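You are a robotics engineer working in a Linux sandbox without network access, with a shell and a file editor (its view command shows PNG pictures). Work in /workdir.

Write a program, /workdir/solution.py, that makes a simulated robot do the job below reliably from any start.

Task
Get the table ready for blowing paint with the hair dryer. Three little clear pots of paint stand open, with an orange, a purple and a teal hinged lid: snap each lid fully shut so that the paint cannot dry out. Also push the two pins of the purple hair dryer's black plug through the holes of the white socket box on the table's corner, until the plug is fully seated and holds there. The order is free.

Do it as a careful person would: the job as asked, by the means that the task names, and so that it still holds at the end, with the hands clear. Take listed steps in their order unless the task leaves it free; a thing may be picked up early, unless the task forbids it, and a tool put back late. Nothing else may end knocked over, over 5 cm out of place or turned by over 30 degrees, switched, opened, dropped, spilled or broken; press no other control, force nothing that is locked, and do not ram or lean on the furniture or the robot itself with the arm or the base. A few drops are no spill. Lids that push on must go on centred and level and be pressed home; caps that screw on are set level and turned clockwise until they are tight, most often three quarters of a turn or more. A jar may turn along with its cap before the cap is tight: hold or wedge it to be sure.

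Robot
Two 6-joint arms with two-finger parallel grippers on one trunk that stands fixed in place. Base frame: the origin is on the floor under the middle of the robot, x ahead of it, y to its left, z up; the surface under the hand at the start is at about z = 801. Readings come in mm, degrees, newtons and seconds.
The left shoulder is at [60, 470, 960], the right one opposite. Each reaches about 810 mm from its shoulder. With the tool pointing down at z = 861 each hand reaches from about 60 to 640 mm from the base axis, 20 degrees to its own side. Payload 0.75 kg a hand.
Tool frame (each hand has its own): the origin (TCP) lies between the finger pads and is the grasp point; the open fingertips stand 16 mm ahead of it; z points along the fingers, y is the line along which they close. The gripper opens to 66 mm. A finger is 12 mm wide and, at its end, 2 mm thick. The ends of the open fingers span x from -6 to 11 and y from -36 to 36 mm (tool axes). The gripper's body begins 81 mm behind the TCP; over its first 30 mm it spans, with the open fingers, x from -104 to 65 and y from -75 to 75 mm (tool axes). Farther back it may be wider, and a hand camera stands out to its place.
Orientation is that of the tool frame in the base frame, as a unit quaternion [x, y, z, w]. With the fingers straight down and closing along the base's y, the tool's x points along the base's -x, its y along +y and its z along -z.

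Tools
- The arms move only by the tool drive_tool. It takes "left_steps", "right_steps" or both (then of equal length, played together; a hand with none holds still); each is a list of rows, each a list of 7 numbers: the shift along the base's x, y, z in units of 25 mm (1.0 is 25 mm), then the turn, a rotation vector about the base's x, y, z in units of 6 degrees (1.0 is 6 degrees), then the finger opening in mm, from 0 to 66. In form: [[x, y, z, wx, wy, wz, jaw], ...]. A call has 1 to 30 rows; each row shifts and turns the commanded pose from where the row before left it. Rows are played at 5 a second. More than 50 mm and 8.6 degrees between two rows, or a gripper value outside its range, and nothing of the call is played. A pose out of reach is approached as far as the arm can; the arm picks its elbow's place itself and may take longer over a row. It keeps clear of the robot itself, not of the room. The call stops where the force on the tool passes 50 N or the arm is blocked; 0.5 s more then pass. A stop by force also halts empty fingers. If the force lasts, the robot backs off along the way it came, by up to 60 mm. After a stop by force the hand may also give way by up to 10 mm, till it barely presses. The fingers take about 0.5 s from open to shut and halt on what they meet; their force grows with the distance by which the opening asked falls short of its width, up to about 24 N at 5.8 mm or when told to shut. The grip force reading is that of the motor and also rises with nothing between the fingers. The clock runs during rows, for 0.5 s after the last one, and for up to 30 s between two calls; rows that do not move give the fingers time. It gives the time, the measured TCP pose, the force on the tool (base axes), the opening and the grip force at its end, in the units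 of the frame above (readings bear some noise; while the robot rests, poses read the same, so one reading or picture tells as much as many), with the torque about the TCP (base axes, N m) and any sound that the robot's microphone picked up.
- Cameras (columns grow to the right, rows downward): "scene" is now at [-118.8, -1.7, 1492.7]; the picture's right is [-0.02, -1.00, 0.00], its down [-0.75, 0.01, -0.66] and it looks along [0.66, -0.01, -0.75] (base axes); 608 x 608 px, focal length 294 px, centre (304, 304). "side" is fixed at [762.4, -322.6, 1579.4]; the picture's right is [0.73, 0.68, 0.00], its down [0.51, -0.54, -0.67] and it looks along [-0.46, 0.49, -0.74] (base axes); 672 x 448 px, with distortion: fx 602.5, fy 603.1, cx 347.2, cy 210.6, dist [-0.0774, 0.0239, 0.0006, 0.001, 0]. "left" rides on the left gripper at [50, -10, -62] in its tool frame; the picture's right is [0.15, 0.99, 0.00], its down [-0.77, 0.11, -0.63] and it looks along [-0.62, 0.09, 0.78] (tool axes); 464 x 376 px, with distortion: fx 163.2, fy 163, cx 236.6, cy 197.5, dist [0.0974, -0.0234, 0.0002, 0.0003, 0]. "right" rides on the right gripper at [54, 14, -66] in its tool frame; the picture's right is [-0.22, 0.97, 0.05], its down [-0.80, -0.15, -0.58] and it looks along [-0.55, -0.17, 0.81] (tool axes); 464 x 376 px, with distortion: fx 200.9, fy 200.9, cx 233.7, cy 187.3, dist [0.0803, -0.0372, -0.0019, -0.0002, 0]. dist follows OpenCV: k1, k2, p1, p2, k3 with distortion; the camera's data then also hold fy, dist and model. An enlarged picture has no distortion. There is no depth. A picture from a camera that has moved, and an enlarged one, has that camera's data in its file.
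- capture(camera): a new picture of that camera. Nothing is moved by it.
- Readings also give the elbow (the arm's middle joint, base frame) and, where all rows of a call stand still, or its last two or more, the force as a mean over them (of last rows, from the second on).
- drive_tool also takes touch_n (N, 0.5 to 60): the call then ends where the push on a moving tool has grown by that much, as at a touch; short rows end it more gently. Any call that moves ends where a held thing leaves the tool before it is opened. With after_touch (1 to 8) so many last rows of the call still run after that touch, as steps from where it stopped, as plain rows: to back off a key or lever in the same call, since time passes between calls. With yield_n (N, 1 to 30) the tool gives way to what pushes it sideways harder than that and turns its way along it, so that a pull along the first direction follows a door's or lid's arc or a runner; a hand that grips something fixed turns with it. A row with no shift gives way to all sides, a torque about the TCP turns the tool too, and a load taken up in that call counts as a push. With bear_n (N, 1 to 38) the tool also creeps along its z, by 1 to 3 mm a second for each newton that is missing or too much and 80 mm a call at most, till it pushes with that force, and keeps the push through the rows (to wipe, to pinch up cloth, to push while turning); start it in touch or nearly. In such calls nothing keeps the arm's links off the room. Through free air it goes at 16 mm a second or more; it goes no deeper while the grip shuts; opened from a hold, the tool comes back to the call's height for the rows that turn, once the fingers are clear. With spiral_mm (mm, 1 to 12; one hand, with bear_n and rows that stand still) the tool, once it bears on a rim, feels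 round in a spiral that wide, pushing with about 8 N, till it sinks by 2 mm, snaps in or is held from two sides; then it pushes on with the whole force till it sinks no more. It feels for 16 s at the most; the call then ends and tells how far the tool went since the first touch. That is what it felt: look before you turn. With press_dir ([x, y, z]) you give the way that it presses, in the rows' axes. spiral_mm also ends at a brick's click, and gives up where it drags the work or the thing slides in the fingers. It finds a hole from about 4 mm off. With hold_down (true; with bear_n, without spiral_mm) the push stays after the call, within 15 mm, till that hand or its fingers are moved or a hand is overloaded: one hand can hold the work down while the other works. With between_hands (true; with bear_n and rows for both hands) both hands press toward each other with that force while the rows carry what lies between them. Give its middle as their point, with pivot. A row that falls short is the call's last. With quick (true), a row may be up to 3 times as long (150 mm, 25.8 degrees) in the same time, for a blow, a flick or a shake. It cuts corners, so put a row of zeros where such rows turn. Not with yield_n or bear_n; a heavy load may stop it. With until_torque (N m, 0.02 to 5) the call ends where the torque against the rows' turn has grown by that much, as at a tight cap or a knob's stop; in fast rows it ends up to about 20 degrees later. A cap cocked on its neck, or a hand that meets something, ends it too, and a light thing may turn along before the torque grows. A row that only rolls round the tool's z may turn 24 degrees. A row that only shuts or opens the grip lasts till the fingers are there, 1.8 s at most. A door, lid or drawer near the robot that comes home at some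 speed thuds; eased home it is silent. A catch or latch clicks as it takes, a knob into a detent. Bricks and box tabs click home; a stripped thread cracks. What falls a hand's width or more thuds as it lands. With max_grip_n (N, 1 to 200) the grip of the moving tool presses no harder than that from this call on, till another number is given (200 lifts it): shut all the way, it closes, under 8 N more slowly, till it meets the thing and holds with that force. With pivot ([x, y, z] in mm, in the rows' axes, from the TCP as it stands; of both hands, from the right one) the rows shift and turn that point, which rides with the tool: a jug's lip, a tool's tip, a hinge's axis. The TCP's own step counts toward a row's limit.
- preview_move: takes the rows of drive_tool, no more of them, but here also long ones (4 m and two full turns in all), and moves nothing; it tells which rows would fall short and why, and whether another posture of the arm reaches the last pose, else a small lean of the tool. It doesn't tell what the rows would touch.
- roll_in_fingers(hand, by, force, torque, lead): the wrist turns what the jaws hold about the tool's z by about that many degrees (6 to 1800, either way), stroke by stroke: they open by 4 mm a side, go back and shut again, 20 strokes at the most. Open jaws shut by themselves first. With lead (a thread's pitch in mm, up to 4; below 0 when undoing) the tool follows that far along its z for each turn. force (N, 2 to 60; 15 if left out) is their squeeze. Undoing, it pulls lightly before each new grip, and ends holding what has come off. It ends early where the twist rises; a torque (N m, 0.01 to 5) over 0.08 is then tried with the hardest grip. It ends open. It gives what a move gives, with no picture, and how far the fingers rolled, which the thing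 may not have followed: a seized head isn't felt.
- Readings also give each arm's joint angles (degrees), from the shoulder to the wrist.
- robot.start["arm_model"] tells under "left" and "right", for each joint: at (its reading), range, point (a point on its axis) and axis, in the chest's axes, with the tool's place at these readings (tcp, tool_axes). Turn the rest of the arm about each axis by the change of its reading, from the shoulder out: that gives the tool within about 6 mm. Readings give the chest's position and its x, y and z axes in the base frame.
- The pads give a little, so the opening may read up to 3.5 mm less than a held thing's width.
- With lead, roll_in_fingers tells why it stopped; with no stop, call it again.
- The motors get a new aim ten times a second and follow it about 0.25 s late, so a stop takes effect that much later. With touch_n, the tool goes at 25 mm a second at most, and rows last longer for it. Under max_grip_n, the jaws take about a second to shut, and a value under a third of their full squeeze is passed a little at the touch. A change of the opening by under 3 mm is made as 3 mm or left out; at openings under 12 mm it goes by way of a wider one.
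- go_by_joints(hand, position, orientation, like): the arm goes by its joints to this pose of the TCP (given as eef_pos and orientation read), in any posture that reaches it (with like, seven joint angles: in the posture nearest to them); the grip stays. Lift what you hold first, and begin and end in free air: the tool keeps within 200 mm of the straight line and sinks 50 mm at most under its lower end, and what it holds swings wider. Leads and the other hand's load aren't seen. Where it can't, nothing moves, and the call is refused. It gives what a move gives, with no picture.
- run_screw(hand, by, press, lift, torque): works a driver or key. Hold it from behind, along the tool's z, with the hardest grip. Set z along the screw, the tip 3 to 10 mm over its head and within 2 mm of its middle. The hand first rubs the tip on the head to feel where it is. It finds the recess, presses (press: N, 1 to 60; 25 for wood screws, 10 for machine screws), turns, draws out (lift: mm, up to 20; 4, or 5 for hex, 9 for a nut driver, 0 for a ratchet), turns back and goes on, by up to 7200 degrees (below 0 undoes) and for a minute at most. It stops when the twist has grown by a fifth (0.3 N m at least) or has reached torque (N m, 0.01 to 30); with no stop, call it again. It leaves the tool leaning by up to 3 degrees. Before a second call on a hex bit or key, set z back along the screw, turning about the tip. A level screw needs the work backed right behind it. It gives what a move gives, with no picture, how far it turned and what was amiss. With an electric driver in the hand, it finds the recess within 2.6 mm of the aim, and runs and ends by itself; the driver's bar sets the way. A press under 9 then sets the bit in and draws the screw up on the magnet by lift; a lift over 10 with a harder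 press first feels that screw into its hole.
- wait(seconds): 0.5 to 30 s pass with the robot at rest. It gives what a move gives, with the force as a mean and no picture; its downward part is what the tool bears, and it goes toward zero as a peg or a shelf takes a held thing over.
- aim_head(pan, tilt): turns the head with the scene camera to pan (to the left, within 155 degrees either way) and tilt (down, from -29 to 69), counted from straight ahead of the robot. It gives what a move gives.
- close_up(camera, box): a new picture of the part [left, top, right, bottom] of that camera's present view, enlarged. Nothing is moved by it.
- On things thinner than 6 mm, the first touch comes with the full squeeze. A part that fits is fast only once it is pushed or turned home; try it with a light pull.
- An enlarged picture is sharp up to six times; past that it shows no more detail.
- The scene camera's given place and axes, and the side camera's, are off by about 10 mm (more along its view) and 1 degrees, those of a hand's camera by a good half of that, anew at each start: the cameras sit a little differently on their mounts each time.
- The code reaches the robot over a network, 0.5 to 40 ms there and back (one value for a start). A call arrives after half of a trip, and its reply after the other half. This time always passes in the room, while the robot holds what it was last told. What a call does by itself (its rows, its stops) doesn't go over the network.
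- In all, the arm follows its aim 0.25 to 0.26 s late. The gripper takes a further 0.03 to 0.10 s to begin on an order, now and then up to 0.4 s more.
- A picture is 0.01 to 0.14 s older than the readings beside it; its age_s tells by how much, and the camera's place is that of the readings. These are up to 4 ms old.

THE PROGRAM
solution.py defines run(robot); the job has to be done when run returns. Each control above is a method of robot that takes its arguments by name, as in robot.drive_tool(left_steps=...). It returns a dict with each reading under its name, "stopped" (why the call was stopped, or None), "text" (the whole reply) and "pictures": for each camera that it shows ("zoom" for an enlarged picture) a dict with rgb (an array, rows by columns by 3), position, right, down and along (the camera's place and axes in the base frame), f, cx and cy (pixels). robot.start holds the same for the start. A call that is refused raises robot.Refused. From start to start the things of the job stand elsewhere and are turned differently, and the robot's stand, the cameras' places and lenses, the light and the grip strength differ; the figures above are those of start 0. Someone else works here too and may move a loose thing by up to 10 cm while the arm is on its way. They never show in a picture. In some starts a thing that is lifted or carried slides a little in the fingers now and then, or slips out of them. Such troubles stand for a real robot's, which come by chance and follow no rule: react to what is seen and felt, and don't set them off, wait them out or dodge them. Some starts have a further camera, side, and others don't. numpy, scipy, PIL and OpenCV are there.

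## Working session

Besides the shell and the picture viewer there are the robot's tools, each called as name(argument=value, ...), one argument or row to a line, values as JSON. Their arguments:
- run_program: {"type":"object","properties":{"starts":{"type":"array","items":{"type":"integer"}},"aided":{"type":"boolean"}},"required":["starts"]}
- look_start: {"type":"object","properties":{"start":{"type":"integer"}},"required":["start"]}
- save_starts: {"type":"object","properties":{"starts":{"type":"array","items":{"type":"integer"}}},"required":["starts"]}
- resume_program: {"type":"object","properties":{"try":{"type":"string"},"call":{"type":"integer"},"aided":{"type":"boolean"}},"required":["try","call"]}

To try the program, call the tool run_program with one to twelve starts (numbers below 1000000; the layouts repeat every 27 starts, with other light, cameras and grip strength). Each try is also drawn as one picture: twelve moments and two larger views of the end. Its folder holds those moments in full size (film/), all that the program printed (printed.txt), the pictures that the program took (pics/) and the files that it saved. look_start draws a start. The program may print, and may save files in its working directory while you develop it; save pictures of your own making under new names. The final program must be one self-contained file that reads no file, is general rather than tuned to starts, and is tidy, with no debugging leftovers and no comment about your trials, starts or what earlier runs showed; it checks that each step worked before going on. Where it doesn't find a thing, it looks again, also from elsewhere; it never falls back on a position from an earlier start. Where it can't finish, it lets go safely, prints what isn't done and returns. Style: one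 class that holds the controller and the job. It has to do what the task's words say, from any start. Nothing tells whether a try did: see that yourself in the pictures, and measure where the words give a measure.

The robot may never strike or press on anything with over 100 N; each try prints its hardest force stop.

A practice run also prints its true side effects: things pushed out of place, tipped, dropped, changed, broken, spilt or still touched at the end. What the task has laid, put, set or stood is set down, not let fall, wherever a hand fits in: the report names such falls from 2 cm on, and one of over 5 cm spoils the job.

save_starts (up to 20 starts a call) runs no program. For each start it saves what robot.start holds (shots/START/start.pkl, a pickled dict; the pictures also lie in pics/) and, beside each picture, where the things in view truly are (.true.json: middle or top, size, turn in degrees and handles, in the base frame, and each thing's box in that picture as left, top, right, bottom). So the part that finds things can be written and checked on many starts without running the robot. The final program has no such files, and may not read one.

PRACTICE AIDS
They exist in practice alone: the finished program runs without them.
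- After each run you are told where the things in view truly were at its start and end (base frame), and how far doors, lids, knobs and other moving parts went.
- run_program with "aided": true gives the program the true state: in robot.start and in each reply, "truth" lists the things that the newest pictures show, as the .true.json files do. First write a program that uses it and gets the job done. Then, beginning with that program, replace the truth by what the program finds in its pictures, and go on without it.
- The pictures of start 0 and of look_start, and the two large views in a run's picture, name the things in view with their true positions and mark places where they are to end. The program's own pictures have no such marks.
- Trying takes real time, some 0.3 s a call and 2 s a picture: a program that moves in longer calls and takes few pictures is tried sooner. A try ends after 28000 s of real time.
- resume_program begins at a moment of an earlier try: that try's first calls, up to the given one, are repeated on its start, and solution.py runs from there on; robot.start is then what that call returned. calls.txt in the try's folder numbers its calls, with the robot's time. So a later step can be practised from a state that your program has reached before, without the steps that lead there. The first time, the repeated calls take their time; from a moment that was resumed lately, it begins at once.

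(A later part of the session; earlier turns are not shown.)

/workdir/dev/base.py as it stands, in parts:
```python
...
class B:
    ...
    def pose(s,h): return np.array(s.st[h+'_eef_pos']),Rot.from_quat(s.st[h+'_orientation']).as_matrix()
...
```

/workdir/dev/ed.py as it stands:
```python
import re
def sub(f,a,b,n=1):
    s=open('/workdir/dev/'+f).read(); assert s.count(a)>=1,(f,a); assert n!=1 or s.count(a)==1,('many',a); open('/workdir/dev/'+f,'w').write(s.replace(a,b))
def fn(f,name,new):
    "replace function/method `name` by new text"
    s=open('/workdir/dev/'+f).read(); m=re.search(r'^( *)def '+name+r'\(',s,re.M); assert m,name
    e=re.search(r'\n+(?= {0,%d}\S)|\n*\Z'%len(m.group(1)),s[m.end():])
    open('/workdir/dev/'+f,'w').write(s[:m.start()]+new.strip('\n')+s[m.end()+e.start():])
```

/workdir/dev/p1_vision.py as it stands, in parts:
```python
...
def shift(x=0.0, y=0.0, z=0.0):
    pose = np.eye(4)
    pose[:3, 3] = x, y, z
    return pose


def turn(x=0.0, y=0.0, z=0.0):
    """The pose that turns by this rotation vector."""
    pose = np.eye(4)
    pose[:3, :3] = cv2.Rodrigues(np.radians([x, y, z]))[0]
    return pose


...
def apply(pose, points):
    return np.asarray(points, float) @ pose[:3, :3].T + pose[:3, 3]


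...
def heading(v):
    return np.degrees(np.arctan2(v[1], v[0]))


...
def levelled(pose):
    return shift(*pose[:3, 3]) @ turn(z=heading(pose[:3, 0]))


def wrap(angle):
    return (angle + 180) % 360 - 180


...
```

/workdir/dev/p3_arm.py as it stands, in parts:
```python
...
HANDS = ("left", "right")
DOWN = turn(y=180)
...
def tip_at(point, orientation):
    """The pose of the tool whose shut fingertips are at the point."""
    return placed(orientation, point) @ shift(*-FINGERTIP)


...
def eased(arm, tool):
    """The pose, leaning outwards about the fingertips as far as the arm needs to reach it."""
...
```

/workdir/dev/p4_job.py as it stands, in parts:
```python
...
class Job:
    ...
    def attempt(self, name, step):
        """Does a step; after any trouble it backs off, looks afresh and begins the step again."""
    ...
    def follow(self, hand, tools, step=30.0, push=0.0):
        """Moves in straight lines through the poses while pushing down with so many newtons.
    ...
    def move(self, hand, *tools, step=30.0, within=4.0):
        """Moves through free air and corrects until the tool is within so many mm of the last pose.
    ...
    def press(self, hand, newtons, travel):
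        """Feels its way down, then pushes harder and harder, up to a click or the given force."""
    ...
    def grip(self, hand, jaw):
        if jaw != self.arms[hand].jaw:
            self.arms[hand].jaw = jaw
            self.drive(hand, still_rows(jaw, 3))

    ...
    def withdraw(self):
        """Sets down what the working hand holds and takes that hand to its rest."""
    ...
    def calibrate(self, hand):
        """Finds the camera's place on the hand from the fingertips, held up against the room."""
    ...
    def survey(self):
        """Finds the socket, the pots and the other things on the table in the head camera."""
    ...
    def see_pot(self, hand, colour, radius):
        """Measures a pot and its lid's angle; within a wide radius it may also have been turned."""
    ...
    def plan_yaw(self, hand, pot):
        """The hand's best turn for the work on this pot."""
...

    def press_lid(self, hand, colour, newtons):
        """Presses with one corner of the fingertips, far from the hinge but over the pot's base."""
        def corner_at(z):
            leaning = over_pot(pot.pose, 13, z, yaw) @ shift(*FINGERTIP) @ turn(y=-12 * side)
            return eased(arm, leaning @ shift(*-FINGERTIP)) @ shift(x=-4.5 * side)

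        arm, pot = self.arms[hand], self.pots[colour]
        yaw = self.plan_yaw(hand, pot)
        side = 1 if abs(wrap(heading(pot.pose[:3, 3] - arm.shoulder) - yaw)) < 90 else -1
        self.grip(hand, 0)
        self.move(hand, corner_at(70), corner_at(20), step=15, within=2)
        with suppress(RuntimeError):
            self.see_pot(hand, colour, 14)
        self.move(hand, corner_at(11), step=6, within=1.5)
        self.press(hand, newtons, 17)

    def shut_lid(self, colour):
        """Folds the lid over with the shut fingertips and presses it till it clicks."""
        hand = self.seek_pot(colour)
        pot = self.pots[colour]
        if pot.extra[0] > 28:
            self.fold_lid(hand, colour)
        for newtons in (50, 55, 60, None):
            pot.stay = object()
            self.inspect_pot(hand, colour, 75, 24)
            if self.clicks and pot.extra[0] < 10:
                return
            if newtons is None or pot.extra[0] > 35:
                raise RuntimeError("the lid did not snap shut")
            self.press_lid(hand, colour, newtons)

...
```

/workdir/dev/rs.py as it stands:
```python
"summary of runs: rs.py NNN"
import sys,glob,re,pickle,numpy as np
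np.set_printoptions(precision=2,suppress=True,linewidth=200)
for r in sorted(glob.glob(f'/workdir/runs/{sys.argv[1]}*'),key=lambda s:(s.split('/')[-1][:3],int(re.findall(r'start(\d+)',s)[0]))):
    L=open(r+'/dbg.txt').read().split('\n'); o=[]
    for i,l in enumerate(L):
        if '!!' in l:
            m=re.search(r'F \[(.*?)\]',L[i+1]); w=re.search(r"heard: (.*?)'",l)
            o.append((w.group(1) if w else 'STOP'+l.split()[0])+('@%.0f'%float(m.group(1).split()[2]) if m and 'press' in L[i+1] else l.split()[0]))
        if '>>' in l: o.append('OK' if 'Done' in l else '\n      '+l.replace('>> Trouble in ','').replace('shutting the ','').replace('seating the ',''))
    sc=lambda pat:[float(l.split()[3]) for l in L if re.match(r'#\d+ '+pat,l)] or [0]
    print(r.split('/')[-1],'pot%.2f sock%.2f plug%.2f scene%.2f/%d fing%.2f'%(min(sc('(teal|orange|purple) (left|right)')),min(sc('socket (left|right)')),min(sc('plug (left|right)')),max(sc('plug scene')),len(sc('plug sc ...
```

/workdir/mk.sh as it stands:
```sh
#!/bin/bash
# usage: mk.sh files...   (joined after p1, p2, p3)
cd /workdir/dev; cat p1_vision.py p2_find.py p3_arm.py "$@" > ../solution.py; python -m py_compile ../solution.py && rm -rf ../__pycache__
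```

run_program(
  starts=[777001,424243,999007,43],
  aided=true,
)

```text
start 777001: the program ran to its end; ended at 260 s after 191 calls; force stops 5, the hardest at 51 N; side effects: none; picture: runs/026_start777001/film.png
truly, at the start (base frame, mm): orange pot lid middle [450.0, 103.0, 860.0], turned to 108.5 degrees (shut 0.0, open 130.0); purple pot lid middle [524.0, 191.0, 860.0], turned to 107.1 degrees (shut 0.0, open 130.0); teal pot lid middle [407.0, 207.0, 861.0], turned to 100.0 degrees (shut 0.0, open 130.0); hair dryer plug middle [493.0, -172.0, 813.0], turned -100.0 degrees; table socket middle [348.0, -260.0, 826.0], turned 88.0 degrees; bottle cap middle [386.0, 373.0, 940.0], turned 102.0 degrees; timer dial middle [380.0, 95.0, 839.0], turned to 0.0 degrees (shut 0.0, open 355.0); red paint bottle middle [386.0, 373.0, 868.0], turned 102.0 degrees; bottle cap middle [389.0, 477.0, 940.0], turned 101.0 degrees; kitchen timer middle [380.0, 95.0, 809.0], turned 98.0 degrees; teal-lidded pot middle [432.0, 229.0, 812.0], turned 131.0 degrees; yellow paint bottle middle [389.0, 477.0, 868.0], turned 101.0 degrees; orange-lidded pot middle [487.0, 99.0, 812.0], turned 85.0 degrees; hair dryer middle [612.0, -38.0, 815.0], turned 96.0 degrees; bottle cap middle [405.0, 564.0, 940.0], turned 139.0 degrees; purple-lidded pot middle [560.0, 195.0, 812.0], turned 96.0 degrees
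truly, at the end (base frame, mm): orange pot lid middle [486.0, 97.0, 834.0], turned to -0.0 degrees (shut 0.0, open 130.0); purple pot lid middle [551.0, 189.0, 834.0], turned to -0.0 degrees (shut 0.0, open 130.0); teal pot lid middle [432.0, 227.0, 834.0], turned to -0.0 degrees (shut 0.0, open 130.0); hair dryer plug middle [348.0, -260.0, 839.0], turned 88.0 degrees; table socket middle [348.0, -260.0, 826.0], turned 88.0 degrees; bottle cap middle [389.0, 477.0, 940.0], turned 101.0 degrees; bottle cap middle [405.0, 564.0, 940.0], turned 139.0 degrees; bottle cap middle [386.0, 373.0, 940.0], turned 102.0 degrees; bottle cap middle [359.0, 702.0, 940.0], turned 51.0 degrees; yellow paint bottle middle [389.0, 477.0, 868.0], turned 101.0 degrees; blue paint bottle middle [405.0, 564.0, 868.0], turned 139.0 degrees; bottle cap middle [444.0, 727.0, 940.0], turned 49.0 degrees; red paint bottle middle [386.0, 373.0, 868.0], turned 102.0 degrees; green paint bottle middle [359.0, 702.0, 868.0], turned 51.0 degrees; black paint bottle middle [444.0, 727.0, 868.0], turned 49.0 degrees; teal-lidded pot middle [431.0, 226.0, 812.0], turned 132.0 degrees
truly, parts that move: orange pot lid turns from 0 (shut) to 130 (open) degrees: 108.5 at the start, -0 to 108.5 on the way, -0 at the end; purple pot lid turns from 0 (shut) to 130 (open) degrees: 107.1 at the start, -0 to 107.1 on the way, -0 at the end; teal pot lid turns from 0 (shut) to 130 (open) degrees: 100 at the start, -0 to 100 on the way, -0 at the end; timer dial turns from 0 (shut) to 355 (open) degrees: 0 at the start, 0 to 0 on the way, 0 at the end; hair dryer switch slides from 0 (shut) to 16 (open) mm: -0 at the start, -0 to -0 on the way, -0 at the end

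start 424243: the program ran to its end; ended at 347 s after 221 calls; force stops 1, the hardest at 50 N; side effects: none; picture: runs/026_start424243/film.png
truly, at the start (base frame, mm): orange pot lid middle [445.0, -22.0, 870.0], turned to 110.4 degrees (shut 0.0, open 130.0); purple pot lid middle [585.0, 217.0, 871.0], turned to 107.5 degrees (shut 0.0, open 130.0); teal pot lid middle [396.0, 221.0, 872.0], turned to 96.8 degrees (shut 0.0, open 130.0); hair dryer plug middle [620.0, -308.0, 819.0], turned -4.0 degrees; table socket middle [367.0, -265.0, 837.0], turned 92.0 degrees; timer dial middle [385.0, -6.0, 851.0], turned to 0.0 degrees (shut 0.0, open 355.0); kitchen timer middle [385.0, -6.0, 820.0], turned 71.0 degrees; orange-lidded pot middle [468.0, 8.0, 823.0], turned 141.0 degrees; bottle cap middle [393.0, 385.0, 951.0], turned 48.0 degrees; teal-lidded pot middle [428.0, 219.0, 823.0], turned 87.0 degrees; hair dryer middle [616.0, -27.0, 826.0], turned 100.0 degrees; red paint bottle middle [393.0, 385.0, 879.0], turned 48.0 degrees; bottle cap middle [378.0, 488.0, 951.0], turned 87.0 degrees; hair dryer switch middle [642.0, -77.0, 851.0], slid to -0.0 (shut 0.0, open 16.0); yellow paint bottle middle [378.0, 488.0, 879.0], turned 87.0 degrees; purple-lidded pot middle [617.0, 200.0, 823.0], turned 62.0 degrees
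truly, at the end (base frame, mm): orange pot lid middle [468.0, 8.0, 845.0], turned to -0.0 degrees (shut 0.0, open 130.0); purple pot lid middle [615.0, 199.0, 845.0], turned to -0.0 degrees (shut 0.0, open 130.0); teal pot lid middle [425.0, 221.0, 845.0], turned to -0.0 degrees (shut 0.0, open 130.0); hair dryer plug middle [367.0, -265.0, 850.0], turned 92.0 degrees; table socket middle [367.0, -265.0, 837.0], turned 92.0 degrees; bottle cap middle [378.0, 488.0, 951.0], turned 87.0 degrees; bottle cap middle [393.0, 385.0, 951.0], turned 48.0 degrees; bottle cap middle [342.0, 592.0, 951.0], turned 59.0 degrees; bottle cap middle [348.0, 675.0, 951.0], turned 49.0 degrees; yellow paint bottle middle [378.0, 488.0, 879.0], turned 87.0 degrees; red paint bottle middle [393.0, 385.0, 879.0], turned 48.0 degrees; blue paint bottle middle [342.0, 592.0, 879.0], turned 59.0 degrees; bottle cap middle [384.0, 763.0, 951.0], turned 103.0 degrees; green paint bottle middle [348.0, 675.0, 879.0], turned 49.0 degrees; black paint bottle middle [384.0, 763.0, 879.0], turned 103.0 degrees; teal-lidded pot middle [423.0, 221.0, 823.0], turned 87.0 degrees
truly, parts that move: orange pot lid turns from 0 (shut) to 130 (open) degrees: 110.4 at the start, -0 to 110.4 on the way, -0 at the end; purple pot lid turns from 0 (shut) to 130 (open) degrees: 107.5 at the start, -0 to 107.5 on the way, -0 at the end; teal pot lid turns from 0 (shut) to 130 (open) degrees: 96.8 at the start, -0 to 96.8 on the way, -0 at the end; timer dial turns from 0 (shut) to 355 (open) degrees: 0 at the start, 0 to 0 on the way, 0 at the end; hair dryer switch slides from 0 (shut) to 16 (open) mm: -0 at the start, -0 to -0 on the way, -0 at the end

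start 999007: the program ran to its end; ended at 287 s after 213 calls; force stops 5, the hardest at 64 N; side effects: none; picture: runs/026_start999007/film.png
truly, at the start (base frame, mm): orange pot lid middle [477.0, 133.0, 877.0], turned to 100.0 degrees (shut 0.0, open 130.0); purple pot lid middle [578.0, 163.0, 876.0], turned to 108.6 degrees (shut 0.0, open 130.0); teal pot lid middle [450.0, 192.0, 877.0], turned to 100.0 degrees (shut 0.0, open 130.0); hair dryer plug middle [453.0, -184.0, 829.0], turned -121.0 degrees; table socket middle [350.0, -244.0, 842.0], turned 89.0 degrees; bottle cap middle [421.0, 399.0, 956.0], turned 139.0 degrees; timer dial middle [357.0, 24.0, 856.0], turned to 0.0 degrees (shut 0.0, open 355.0); kitchen timer middle [357.0, 24.0, 825.0], turned 58.0 degrees; red paint bottle middle [421.0, 399.0, 884.0], turned 139.0 degrees; teal-lidded pot middle [479.0, 208.0, 828.0], turned 120.0 degrees; bottle cap middle [355.0, 552.0, 956.0], turned 129.0 degrees; orange-lidded pot middle [500.0, 110.0, 828.0], turned 46.0 degrees; hair dryer middle [609.0, -17.0, 831.0], turned 97.0 degrees; yellow paint bottle middle [355.0, 552.0, 884.0], turned 129.0 degrees; hair dryer cord middle [544.0, -178.0, 813.0]; bottle cap middle [427.0, 599.0, 956.0], turned 97.0 degrees
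truly, at the end (base frame, mm): orange pot lid middle [490.0, 116.0, 850.0], turned to -0.0 degrees (shut 0.0, open 130.0); purple pot lid middle [609.0, 178.0, 850.0], turned to -0.0 degrees (shut 0.0, open 130.0); teal pot lid middle [482.0, 203.0, 850.0], turned to -0.0 degrees (shut 0.0, open 130.0); hair dryer plug middle [350.0, -244.0, 855.0], turned 89.0 degrees; table socket middle [350.0, -244.0, 842.0], turned 89.0 degrees; bottle cap middle [355.0, 552.0, 956.0], turned 129.0 degrees; bottle cap middle [421.0, 399.0, 956.0], turned 139.0 degrees; bottle cap middle [427.0, 599.0, 956.0], turned 97.0 degrees; bottle cap middle [349.0, 640.0, 956.0], turned 67.0 degrees; yellow paint bottle middle [355.0, 552.0, 884.0], turned 129.0 degrees; red paint bottle middle [421.0, 399.0, 884.0], turned 139.0 degrees; blue paint bottle middle [427.0, 599.0, 884.0], turned 97.0 degrees; green paint bottle middle [349.0, 640.0, 884.0], turned 67.0 degrees; bottle cap middle [428.0, 773.0, 956.0], turned 97.0 degrees; black paint bottle middle [428.0, 773.0, 884.0], turned 97.0 degrees; teal-lidded pot middle [480.0, 202.0, 828.0], turned 121.0 degrees
truly, parts that move: orange pot lid turns from 0 (shut) to 130 (open) degrees: 100 at the start, -0 to 100 on the way, -0 at the end; purple pot lid turns from 0 (shut) to 130 (open) degrees: 108.6 at the start, -0 to 108.6 on the way, -0 at the end; teal pot lid turns from 0 (shut) to 130 (open) degrees: 100 at the start, -0 to 100 on the way, -0 at the end; timer dial turns from 0 (shut) to 355 (open) degrees: 0 at the start, 0 to 0 on the way, 0 at the end; hair dryer switch slides from 0 (shut) to 16 (open) mm: -0 at the start, -0 to -0 on the way, -0 at the end

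start 43: the program ran to its end; ended at 237 s after 164 calls; force stops 1, the hardest at 62 N; side effects: none; picture: runs/026_start43/film.png
truly, at the start (base frame, mm): orange pot lid middle [484.0, 140.0, 875.0], turned to 94.2 degrees (shut 0.0, open 130.0); purple pot lid middle [593.0, 206.0, 873.0], turned to 107.9 degrees (shut 0.0, open 130.0); teal pot lid middle [479.0, 266.0, 874.0], turned to 103.3 degrees (shut 0.0, open 130.0); hair dryer plug middle [457.0, -75.0, 827.0], turned -43.0 degrees; table socket middle [382.0, -256.0, 839.0], turned 88.0 degrees; bottle cap middle [397.0, 395.0, 954.0], turned 68.0 degrees; red paint bottle middle [397.0, 395.0, 882.0], turned 68.0 degrees; bottle cap middle [443.0, 479.0, 954.0], turned 97.0 degrees; timer dial middle [435.0, 79.0, 853.0], turned to 0.0 degrees (shut 0.0, open 355.0); pouring medium pump middle [611.0, 358.0, 1005.0], slid to -0.0 (shut 0.0, open 18.0); teal-lidded pot middle [502.0, 240.0, 826.0], turned 41.0 degrees; kitchen timer middle [435.0, 79.0, 823.0], turned 111.0 degrees; orange-lidded pot middle [512.0, 131.0, 826.0], turned 73.0 degrees; yellow paint bottle middle [443.0, 479.0, 882.0], turned 97.0 degrees; pouring medium bottle middle [598.0, 373.0, 892.0], turned 41.0 degrees; bottle cap middle [469.0, 582.0, 954.0], turned 90.0 degrees
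truly, at the end (base frame, mm): orange pot lid middle [512.0, 132.0, 847.0], turned to -0.0 degrees (shut 0.0, open 130.0); purple pot lid middle [622.0, 190.0, 847.0], turned to -0.0 degrees (shut 0.0, open 130.0); teal pot lid middle [499.0, 240.0, 847.0], turned to -0.0 degrees (shut 0.0, open 130.0); hair dryer plug middle [382.0, -256.0, 853.0], turned 88.0 degrees; table socket middle [382.0, -256.0, 839.0], turned 88.0 degrees; bottle cap middle [443.0, 479.0, 954.0], turned 97.0 degrees; bottle cap middle [397.0, 395.0, 954.0], turned 68.0 degrees; bottle cap middle [469.0, 582.0, 954.0], turned 90.0 degrees; bottle cap middle [396.0, 682.0, 954.0], turned 57.0 degrees; yellow paint bottle middle [443.0, 479.0, 882.0], turned 97.0 degrees; red paint bottle middle [397.0, 395.0, 882.0], turned 68.0 degrees; blue paint bottle middle [469.0, 582.0, 882.0], turned 90.0 degrees; pouring medium pump middle [611.0, 358.0, 1005.0], slid to -0.0 (shut 0.0, open 18.0); green paint bottle middle [396.0, 682.0, 882.0], turned 57.0 degrees; pouring medium bottle middle [598.0, 373.0, 892.0], turned 41.0 degrees; bottle cap middle [455.0, 813.0, 954.0], turned 72.0 degrees
truly, parts that move: orange pot lid turns from 0 (shut) to 130 (open) degrees: 94.2 at the start, -0 to 94.2 on the way, -0 at the end; purple pot lid turns from 0 (shut) to 130 (open) degrees: 107.9 at the start, -0 to 107.9 on the way, -0 at the end; teal pot lid turns from 0 (shut) to 130 (open) degrees: 103.3 at the start, -0 to 103.3 on the way, -0 at the end; timer dial turns from 0 (shut) to 355 (open) degrees: 0 at the start, 0 to 0 on the way, 0 at the end; pouring medium pump slides from 0 (shut) to 18 (open) mm: -0 at the start, -0 to -0 on the way, -0 at the end; hair dryer switch slides from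 0 (shut) to 16 (open) mm: -0 at the start, -0 to -0 on the way, -0 at the end
```

```bash
cd /workdir && python dev/rs.py 026 | cut -c1-260; sed -n '/#22 /,/Done: shutting the purple/p' runs/026_start999007/dbg.txt | head -0; grep -E 'press|!!|left 0' runs/026_start999007/dbg.txt | head -92 | sed -E 's/\(left hand\).*limit at/ at/; s/\(the readings.*\[/[/; s/ +/ /g' | cut -c1-120
```

```text
026_start43 pot0.74 sock0.76 plug0.72 scene0.74/1 fing0.65 ins [8.3, 13.3, 15.8, 19.0, 18.9] click@41 OK click@26 OK click#94 OK snap#144 OK
026_start424243 pot0.67 sock0.73 plug0.31 scene0.43/26 fing0.66 ins [1.3, -12.5, 1.5, -11.6, 8.3, 15.2, 17.2, 19.6, 19.9] click@34 OK click#73 OK click@15 OK snap#202 OK
026_start777001 pot0.76 sock0.70 plug0.65 scene0.51/1 fing0.67 ins [7.3, 11.0, 13.0, 17.1, 16.9] click#35 OK STOP#64#64 click#65 OK STOP#95#95 STOP#109#109 STOP#126#126 click#127 OK snap@31 OK
026_start999007 pot0.73 sock0.63 plug0.74 scene0.76/1 fing0.61 ins [0.7, -14.1, 8.1, 15.0, 15.8, 17.3, 17.0] STOP#41#41 STOP#57#57 click#74 OK click#106 OK click#138 OK snap@32 OK
#2 fingers left 0.61 [ 0.8 -6.4 -3.7] yaw 1.0 tilt 0.8 [] 0.5s
#15 orange left 0.80 [488.4 112.5 849.9] yaw -42.3 tilt 3.2 [100.1] ERR [-11.7 2.1 1.9] [-1.9 2.6 1.9] 100.0 1.0s
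#18 orange left 0.81 [508.1 123.9 852.6] yaw -41.5 tilt 0.2 [100.] ERR [ 7.9 13.5 4.6] [-0.1 0.1 2.7] 100.0 0.5s
#25 orange left 0.77 [505.9 123.6 849.3] yaw -42.8 tilt 1.3 [8.8] ERR [ 5.8 13.2 1.3] [0.7 1.1 1.3] 8.2 0.5s
#31 orange left 0.85 [507.3 122.1 850.5] yaw -42.5 tilt 1.5 [8.1] ERR [ 7.1 11.7 2.5] [1.1 1. 1.7] 8.2 0.4s
#36 press push 4 miss [-1.4 0.3 -4.4] F [-1.2 3. 3.3] lean 11 
#37 press push 4 miss [-0.5 -0.7 1. ] F [12.3 -9.8 13.2] lean 12 
#38 press push 13 miss [-1.2 0.1 0. ] F [ 17.1 -12.1 21.7] lean 12 
#39 press push 22 miss [-1.3 0.3 0.8] F [ 18.2 -13.6 28.8] lean 12 
#40 press push 30 miss [-1.4 0.6 0.8] F [ 4.3 -2.5 32.3] lean 11 
#41 !! drive_tool stopped in row 2 at 50 N []
#44 orange left 0.77 [506. 124.9 855.8] yaw -44.1 tilt 2.0 [3.7] ERR [ 7. 11.6 7.8] [0.6 1.9 0.5] 3.9 0.5s
#48 orange left 0.85 [507.2 124.3 856. ] yaw -44.0 tilt 0.4 [4.9] ERR [ 8.2 11.1 8. ] [0.1 0.4 0.6] 3.9 0.4s
#50 press push 4 miss [-2.5 2.3 -4.5] F [ 6.4 -4.6 7.4] lean 12 
#51 press push 4 miss [-1.8 1.4 -1.6] F [ 5.4 -4.8 7.6] lean 12 
#52 press push 4 miss [-0.8 0.6 1. ] F [ 7.3 -5.9 9.9] lean 12 
#53 press push 13 miss [-2. 1.7 0.1] F [ 13. -11.5 20.5] lean 12 
#54 press push 22 miss [-1.9 1.8 0.6] F [ 15.8 -12.1 29.8] lean 12 
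#55 press push 30 miss [-2.1 2.1 0.9] F [-11.2 10.6 30.3] lean 12 
#56 press push 39 miss [-3.4 2.5 0.7] F [-12.2 12.9 39.2] lean 11 
#57 !! drive_tool stopped in row 2 at 50 N []
#60 orange left 0.76 [502.6 127.2 859.8] yaw -43.7 tilt 1.5 [3.5] ERR [ 8.5 11.8 11.8] [0.3 1.4 0.5] 3.9 0.9s
#64 orange left 0.87 [503.9 127. 858.6] yaw -44.2 tilt 0.3 [5.3] ERR [ 9.8 11.6 10.6] [0.2 0.1 0. ] 3.9 0.4s
#68 press push 4 miss [-2.8 1.7 -5. ] F [ 4.6 -2.7 6.6] lean 11 
#69 press push 4 miss [-2.5 1.4 0.9] F [-1.7 1.4 10.9] lean 12 
#70 press push 13 miss [-2.8 1.7 0.7] F [-5.8 4.1 14.8] lean 12 
#71 press push 22 miss [-3. 1.9 1. ] F [11.3 -7.1 27. ] lean 12 
#72 press push 30 miss [-3.2 2.1 0.8] F [ 6.4 -3.8 33.1] lean 11 
#73 press push 39 miss [-3.5 2.5 0.6] F [ 1.9 1.9 41.3] lean 11 
#74 !! drive_tool stopped in row 2 at 50 N ['heard: click']
#77 orange left 0.76 [498.5 129.3 860.4] yaw -44.2 tilt 1.4 [0.3] ERR [ 9.2 12.7 12.4] [-0.3 1.4 -0.4] -0.0 0.5s
#81 teal left 0.75 [486.1 222. 862.4] yaw 30.0 tilt 0.9 [101.8] ERR [ 7.8 13.9 14.4] [-0.9 0. 0.6] 100.0 1.3s
#84 teal left 0.73 [486.8 221. 860. ] yaw 29.9 tilt 0.8 [101.8] ERR [ 8.5 12.9 12. ] [-0.8 0. 0.5] 100.0 1.0s
#91 teal left 0.84 [485.6 222.1 856.7] yaw 30.1 tilt 0.8 [15.1] ERR [ 7.4 14. 8.7] [0.3 0.7 0.8] 14.9 0.6s
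#95 teal left 0.91 [485.1 222.2 855.6] yaw 25.0 tilt 1.3 [14.9] ERR [ 6.8 14.1 7.6] [-1.3 -0.1 -4.4] 14.9 0.4s
#100 press push 4 miss [ 0.7 -1.2 -1.9] F [-1.1 -0.2 7.6] lean 11 
#101 press push 4 miss [ 1.6 -1.2 0.9] F [ 5.2 -3.7 11.6] lean 11 
#102 press push 13 miss [ 0.8 -1. 0.2] F [13.8 -7.9 20.3] lean 11 
#103 press push 22 miss [ 0.7 -0.8 0.6] F [19.2 -9.9 29.6] lean 11 
#104 press push 30 miss [ 0.6 -0.6 1.1] F [ 6.4 -1. 34.5] lean 11 
#105 press push 39 miss [-0.4 -0.2 0.3] F [ 0. 5. 38.8] lean 10 
#106 !! drive_tool stopped in row 2 at 55 N ['heard: click']
#109 teal left 0.81 [489.3 215.3 857.3] yaw 31.6 tilt 1.0 [0.9] ERR [ 9.4 13.5 9.3] [-0.4 0.9 0.5] -0.0 0.5s
#112 purple left 0.76 [622.3 192. 867.4] yaw 21.9 tilt 1.1 [110.] ERR [10.5 16.1 19.4] [-0.8 -0.7 0.2] 108.6 0.9s
#115 purple left 0.79 [623.9 192.4 861.9] yaw 22.1 tilt 1.5 [108.6] ERR [12.1 16.5 13.9] [ 0.4 -1.5 0.4] 108.6 0.6s
#125 purple left 0.83 [622.9 191.8 859.8] yaw 22.7 tilt 1.4 [14.6] ERR [11.1 16. 11.8] [1. 1.1 1. ] 13.6 0.6s
#129 purple left 0.82 [622.3 191.4 855.2] yaw 18.1 tilt 0.9 [17.2] ERR [10.5 15.5 7.2] [ 0.9 0.3 -3.6] 13.6 0.4s
#134 press push 4 miss [-0.5 0.3 0.9] F [ 22.3 -11.6 12.4] lean 21 
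#135 press push 13 miss [-1.4 0.7 0.4] F [-18.7 11.2 12.3] lean 20 
#136 press push 22 miss [-2.9 1.6 0.6] F [-18.1 10.5 21.9] lean 19 
#137 press push 30 miss [-4.3 1.9 0.5] F [-20.1 12.4 28.4] lean 19 
#138 !! drive_tool stopped in row 2 at 64 N ['heard: click']
#141 purple left 0.82 [618.4 192.6 860.3] yaw 24.1 tilt 1.6 [1.5] ERR [11.9 14.9 12.3] [-0.3 1.6 0.6] -0.0 0.6s
#203 press push 4 miss [-0.2 -0.6 -0.9] F [1.3 0.6 6.3] lean 0 
#204 press push 13 miss [-2.5 -2.2 -5.7] F [-1.5 -2.7 8.4] lean 1 
#205 press push 13 miss [-1.3 -2.1 0.8] F [ 4.8 1.3 26. ] lean 1 
#206 !! drive_tool None ['heard: snap']
#206 press push 22 miss [-1.9 -2.9 -1.7] F [ 7.1 3.9 31.8] lean 1 
#207 press push 1 miss [-0.2 0.1 0.2] F [0.7 1.7 8.8] lean 0 
```

```bash
cd /workdir && sed -n '/Done: shutting the purple/,$p' runs/026_start424243/dbg.txt | grep -v -E 'plug scene 0\.[012]' | sed -E 's/ +/ /g' | cut -c1-140; echo; grep -B7 -A7 'depth 0.7' runs/026_start999007/dbg.txt | sed -E 's/ +/ /g' | cut -c1-140
```

```text
#107 >> Done: shutting the purple lid.
#110 socket right 0.73 [ 369.1 -274.2 857.7] yaw 93.0 tilt 0.8 [] ERR [ 2.1 -9.2 9.7] [-0.8 -0.2 1. ] 0 1.1s
#112 socket right 0.84 [ 369.7 -272.2 857.8] yaw 93.4 tilt 0.5 [] ERR [ 2.7 -7.2 9.8] [-0.1 -0.5 1.4] 0 0.5s
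#114 socket scene 0.50 [ 358.7 -284.7 844. ] yaw 91.5 tilt 2.2 [] ERR [ -8.3 -19.7 -4. ] [-1.5 1.6 -0.5] 0 1.2s
#120 plug scene 0.37 [ 325.6 -323.6 799.5] yaw -96.1 tilt 21.4 [] ERR [-294.4 -15.6 -29. ] [ 5. 23.2 -89. ] 45 1.7s
#125 plug scene 0.37 [ 155.8 -314.1 858.2] yaw -0.3 tilt 21.0 [] ERR [-464.2 -6.1 29.7] [-1.1 21. 4. ] 45 1.3s
#127 plug scene 0.43 [ 315.4 -320.6 809.7] yaw -57.6 tilt 94.2 [] ERR [-304.6 -12.6 -18.8] [ 72.5 -73. 69. ] 45 2.4s
#127 plug scene 0.31 [ 638.4 -328. 810.4] yaw -0.8 tilt 45.1 [] ERR [ 18.4 -20. -18.1] [45. -3.6 3.7] 45 2.5s
#127 plug scene 0.41 [562.3 46.9 781.4] yaw 38.5 tilt 87.5 [] ERR [-57.7 354.9 -47.1] [ 74.4 -62.4 77.1] 45 2.7s
#127 plug scene 0.40 [ 393.1 -573.3 800.1] yaw -2.6 tilt 87.6 [] ERR [-226.9 -265.3 -28.4] [-87. 11.2 7. ] 45 2.4s
#127 plug scene 0.36 [ 157.8 -312.6 854. ] yaw 150.0 tilt 41.8 [] ERR [-462.2 -4.6 25.5] [ 34.8 46.6 149.8] 45 2.8s
#130 plug right 0.53 [ 331.9 -325.3 815.5] yaw 6.5 tilt 87.5 [] ERR [-288.1 -17.3 -13. ] [ 76.7 -51.2 55.2] 45 1.1s
#132 plug right 0.52 [ 312. -299.6 843.3] yaw -179.3 tilt 4.7 [] ERR [-308. 8.4 14.8] [ -5.8 -4.4 -175.1] 45 1.1s
#136 plug right 0.42 [524.7 32.9 852.4] yaw 4.0 tilt 26.7 [] ERR [-95.3 340.9 23.9] [-25.1 -9.1 5.8] 45 1.1s
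#139 plug right 0.47 [539.3 42. 838.9] yaw 111.2 tilt 46.8 [] ERR [-80.7 350. 10.4] [-33. -44.3 107.9] 45 1.1s
#142 plug right 0.31 [ 380.8 -523.1 852.5] yaw 1.7 tilt 1.0 [] ERR [-239.2 -215.1 24. ] [ 0.9 -0.3 5.7] 45 1.2s
#144 plug right 0.36 [ 377.6 -619.7 869.3] yaw 40.0 tilt 6.2 [] ERR [-242.4 -311.7 40.8] [-6.3 0.2 44.1] 45 1.4s
#146 socket side 0.85 [ 377. -250.4 845.3] yaw 91.5 tilt 1.5 [] ERR [10. 14.6 -2.7] [ 1.2 -0.8 -0.5] 0 0.5s
#147 plug side 0.18 [ 401.9 -201.5 846.8] yaw -86.4 tilt 7.8 [] ERR [-218.1 106.5 18.3] [ 6.9 5.1 -82.3] 45 0.5s
#148 plug side 0.26 [ 337.1 -216.1 824.1] yaw 5.2 tilt 12.5 [] ERR [-282.9 91.9 -4.4] [ -5.1 -11.4 8.6] 45 0.9s
#149 plug side 0.30 [ 475.8 -294.5 830.2] yaw 5.0 tilt 10.6 [] ERR [-144.2 13.5 1.7] [10.2 -3.1 9.3] 45 0.9s
#150 plug side 0.14 [ 483.2 -145.9 854.5] yaw 176.9 tilt 1.8 [] ERR [-136.8 162.1 26. ] [ -2.8 -0. -179.1] 45 0.5s
#151 plug side 0.19 [ 548.9 -184.3 831.4] yaw -82.0 tilt 5.0 [] ERR [-71.1 123.7 2.9] [ -4.9 2.1 -78. ] 45 0.5s
#152 plug side 0.29 [ 279.8 -267.9 893.6] yaw -4.1 tilt 12.8 [] ERR [-340.2 40.1 65.1] [ 2.5 -12.6 0.2] 45 1.3s
#153 plug side 0.22 [307.4 -67.1 853.4] yaw 6.1 tilt 9.2 [] ERR [-312.6 240.9 24.9] [-6.2 -6.9 9.7] 45 0.9s
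#154 plug side 0.48 [ 618. -317.3 819.3] yaw 174.3 tilt 13.9 [] ERR [-2. -9.3 -9.2] [ 5.5 -20.9 176.4] 45 1.6s
#157 plug right 0.77 [ 621.5 -322.9 833.4] yaw -2.3 tilt 46.5 [] ERR [ 1.5 -14.9 4.9] [46.2 -5.4 2.8] 45 0.7s
#159 plug right 0.83 [ 621.6 -323.3 833.2] yaw -2.0 tilt 44.9 [] ERR [ 1.6 -15.3 4.7] [44.7 -4.4 2.7] 45 0.3s
#162 plug right 0.80 [ 621.4 -322.2 833.3] yaw -1.9 tilt 44.7 [] ERR [ 1.4 -14.2 4.8] [44.5 -3.7 2.6] 45 0.2s
#166 plug right 0.80 [ 620.2 -321.6 833.2] yaw -1.4 tilt 44.1 [] ERR [ 1.2 -13.6 4.7] [44. -2.8 1.9] 45 0.3s
#166 held [ 3.7 0.1 10. ] [ 0.6 29.1 0.1] open 35.1
#169 plug right 0.77 [ 621.1 -320.8 900.4] yaw -1.9 tilt 43.9 [] ERR [ 1.1 -13.8 4.9] [43.8 -3.3 1.6] 45 0.3s
#169 held [3.8 0.2 9.8] [ 0.5 29.1 0.5] open 35.1
#174 plug right 0.68 [ 368.6 -273.9 905.6] yaw 93.7 tilt 2.8 [] ERR [ 1.6 -7.9 4.1] [0.6 2.8 1.7] 4 0.7s
#174 held [3.8 0.1 9.9] [-0.5 32.6 0.1] open 34.8
#175 socket right 0.73 [ 369. -272.8 851.7] yaw 92.9 tilt 1.2 [] ERR [ 2. -7.8 3.7] [-0.7 -0.9 0.9] 0 1.0s
#178 plug right 0.81 [ 367.4 -271.3 889.1] yaw 92.5 tilt 1.7 [] ERR [-0.6 -6.3 0.6] [-0.4 -1.6 1.5] 1 0.3s
#178 held [ 3.9 0.1 10.1] [-0.4 31.8 -0.3] open 34.8
#179 socket right 0.74 [ 367.8 -271.4 849. ] yaw 92.5 tilt 0.7 [] ERR [ 0.8 -6.4 1. ] [-0.4 -0.6 0.5] 0 1.0s
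#184 insert_plug push 0.0 miss [1.7 0.8 8.7] F [-11. -1.5 24.9] lean 33 depth 1.3 
#185 insert_plug push 0.0 miss [-0.1 0.1 -0.2] F [ 0.4 0. -11.3] lean 33 depth -12.5 
#187 plug right 0.82 [ 366.1 -271.2 888.7] yaw 92.3 tilt 1.2 [] ERR [ 0.1 -6.2 0.2] [-0.1 1.2 1.3] 2 0.3s
#187 held [4. 0.1 9.9] [-0.5 33.4 -0.5] open 34.8
#188 socket right 0.75 [ 367.3 -271.3 848.1] yaw 92.3 tilt 0.5 [] ERR [ 0.3 -6.3 0.1] [-0.3 -0.4 0.3] 0 0.3s
#193 insert_plug push 0.0 miss [0.6 1. 8.5] F [-11.3 -3. 24.1] lean 34 depth 1.5 
#194 insert_plug push 0.0 miss [ 0.8 -1.1 -0.8] F [ 1.1 -1.5 -11.4] lean 34 depth -11.6 
#196 plug right 0.79 [ 364.7 -271.1 888.5] yaw 92.8 tilt 0.8 [] ERR [-0.3 -6.1 -0. ] [-0.5 0.6 1.8] 2 0.4s
#196 held [4. 0.2 9.7] [-0.6 34.3 -1. ] open 34.8
#197 socket right 0.73 [ 367.2 -270.9 848.2] yaw 92.1 tilt 0.4 [] ERR [ 0.2 -5.9 0.2] [-0.2 -0.4 0.1] 0 1.0s
#199 insert_plug push 0.0 miss [0.9 0.2 1.7] F [-1.8 0.1 11.8] lean 35 depth 8.3 
#200 insert_plug push 5 miss [0.9 0.4 3.8] F [-5.1 -1.5 20.1] lean 35 depth 15.2 
#201 insert_plug push 15 miss [ 0.4 -0.4 1.8] F [ 1.2 -4.7 18. ] lean 35 depth 17.2 
#202 !! drive_tool None ['heard: snap']
#202 insert_plug push 25 miss [ 0.5 -0.2 -0.6] F [ 7.1 2.6 31.3] lean 34 depth 19.6 
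#203 insert_plug push 0.0 miss [ 0.3 0.6 -0.3] F [-9.3 0.2 15. ] lean 35 depth 19.9 
#207 socket right 0.85 [ 367.4 -271.5 848.4] yaw 92.0 tilt 0.1 [] ERR [ 0.4 -6.5 0.4] [-0.1 -0. -0. ] 0 0.3s
#208 plug right 0.73 [ 368.1 -271.8 858.7] yaw 91.7 tilt 6.0 [] ERR [ 1.1 -6.8 -0.8] [-5.8 1.6 -0.3] 0 0.6s
#208 gap -1.8
#211 press push 4 miss [-0. 0.2 -2.9] F [1.2 0.2 5.6] lean 0 
#212 press push 4 miss [ 0.3 0.1 -1.3] F [ 3.1 -0.1 6.9] lean 0 
#213 press push 4 miss [-0.8 -0.1 -0.4] F [1.1 0. 6.5] lean 0 
#214 press push 13 miss [-0.2 -0.5 -0.3] F [-2.5 -0.4 18.1] lean 0 
#215 press push 22 miss [-0.1 -0.5 1. ] F [-0.4 0. 27.7] lean 0 
#216 press push 1 miss [-0.2 0.2 0.1] F [-9.6 -5.5 4.1] lean 1 
#219 socket right 0.85 [ 367.9 -270.9 848.5] yaw 92.0 tilt 0.3 [] ERR [ 0.9 -5.9 0.5] [ 0.3 -0.1 -0. ] 0 0.3s
#220 plug right 0.74 [ 368.3 -270.6 859.6] yaw 91.6 tilt 3.0 [] ERR [ 1.3 -5.6 0.1] [ 2.1 2.1 -0.4] 0 0.6s
#220 gap -0.6
#220 >> Done: seating the plug.

#165 held [3.9 0.1 8.2] [ 1.1 -1.3 0.3] open 35.0
#169 plug right 0.77 [ 351. -254.5 908.7] yaw 87.0 tilt 7.5 [] ERR [ 1. -10.5 5.2] [ 1.9 7.3 -1.9] 7 0.7s
#169 held [ 3.6 0.1 10.1] [-0.6 5.9 -0.2] open 34.9
#170 socket right 0.80 [ 351.4 -254.1 858.4] yaw 86.8 tilt 0.1 [] ERR [ 1.4 -10.1 5.4] [-0. 0.1 -2.2] 0 0.3s
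#175 plug right 0.76 [ 351.6 -253.2 901.6] yaw 86.8 tilt 1.0 [] ERR [ -0.4 -10.2 6.1] [ 0.9 -0.1 -2.2] 1 0.7s
#175 held [ 3.6 0.1 10.1] [-1.1 6.4 -0.2] open 34.9
#176 socket right 0.80 [ 350.5 -253.9 858.9] yaw 87.0 tilt 0.4 [] ERR [ 0.5 -9.9 5.9] [ 0.4 -0.1 -2. ] 0 0.3s
#179 insert_plug push 0.0 miss [ 1.2 -0.6 9.3] F [-0.5 0.2 25.9] lean 7 depth 0.7 
#180 insert_plug push 0.0 miss [1.3 0.8 0.8] F [ 0.4 1.4 -11. ] lean 7 depth -14.1 
#183 plug right 0.76 [ 349.9 -255.2 898.9] yaw 88.6 tilt 1.1 [] ERR [ -1.1 -10.2 5.4] [ 0.9 -0.7 -0.4] 1 0.3s
#183 held [ 3.6 0.1 10.2] [-1.8 5.7 -0.6] open 34.9
#184 socket right 0.79 [ 350.1 -254.8 858.9] yaw 88.0 tilt 0.1 [] ERR [ 0.1 -10.8 5.9] [-0. -0.1 -1. ] 0 0.3s
#189 insert_plug push 0.0 miss [-1.1 1. 1.9] F [-0.2 0.5 11.5] lean 6 depth 8.1 
#190 insert_plug push 5 miss [-0.7 0.9 4. ] F [-0.4 1.7 18.4] lean 6 depth 15.0 
#191 insert_plug push 15 miss [-0.7 0.7 3.2] F [-1.5 0. 21.1] lean 6 depth 15.8 
```

```bash
cd /workdir && python - <<'EOF'
import sys; sys.path.insert(0,'dev')
from ed import *
fn('p4_job.py','press_lid','''
    def press_lid(self, hand, colour, ahead, newtons):
        """Presses with one corner of the fingertips, far from the hinge but over the pot's base."""
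        def corner_at(z):
            point = apply(levelled(pot.pose), [ahead, 0, z])
            leaning = tip_at(point, turn(z=yaw) @ DOWN @ turn(y=-12 * side))
            return eased(arm, leaning) @ shift(x=-4.5 * side)

        arm, pot = self.arms[hand], self.pots[colour]
        yaw = self.plan_yaw(hand, pot)
        side = 1 if abs(wrap(heading(pot.pose[:3, 3] - arm.shoulder) - yaw)) < 90 else -1
        self.grip(hand, 0)
        self.move(hand, corner_at(70), corner_at(20), step=15, within=2)
        with suppress(RuntimeError):
            self.see_pot(hand, colour, 14)
        self.move(hand, corner_at(11), step=6, within=1)
        self.follow(hand, [corner_at(4)], 2)
        self.press(hand, newtons, 10)
''')
sub('p4_job.py','self.press_lid(hand, colour, newtons)','self.press_lid(hand, colour, *effort)')
sub('p4_job.py','for newtons in (50, 55, 60, None):','for effort in ((13, 50), (14, 58), (14.5, 62), None):')
sub('p4_job.py','if newtons is None or','if effort is None or')
EOF
cat > dev/x7.py <<'EOF'
def _main(j):
    "lids only"
    for hand in HANDS: j.calibrate(hand)
    j.survey()
    for c in sorted(j.pots, key=lambda colour: j.pots[colour].pose[0, 3]): j.attempt(c,partial(j.shut_lid,c))
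    j.withdraw()
EOF
./mk.sh p4_job.py shim.py x7.py
```

```text
(no output)
```

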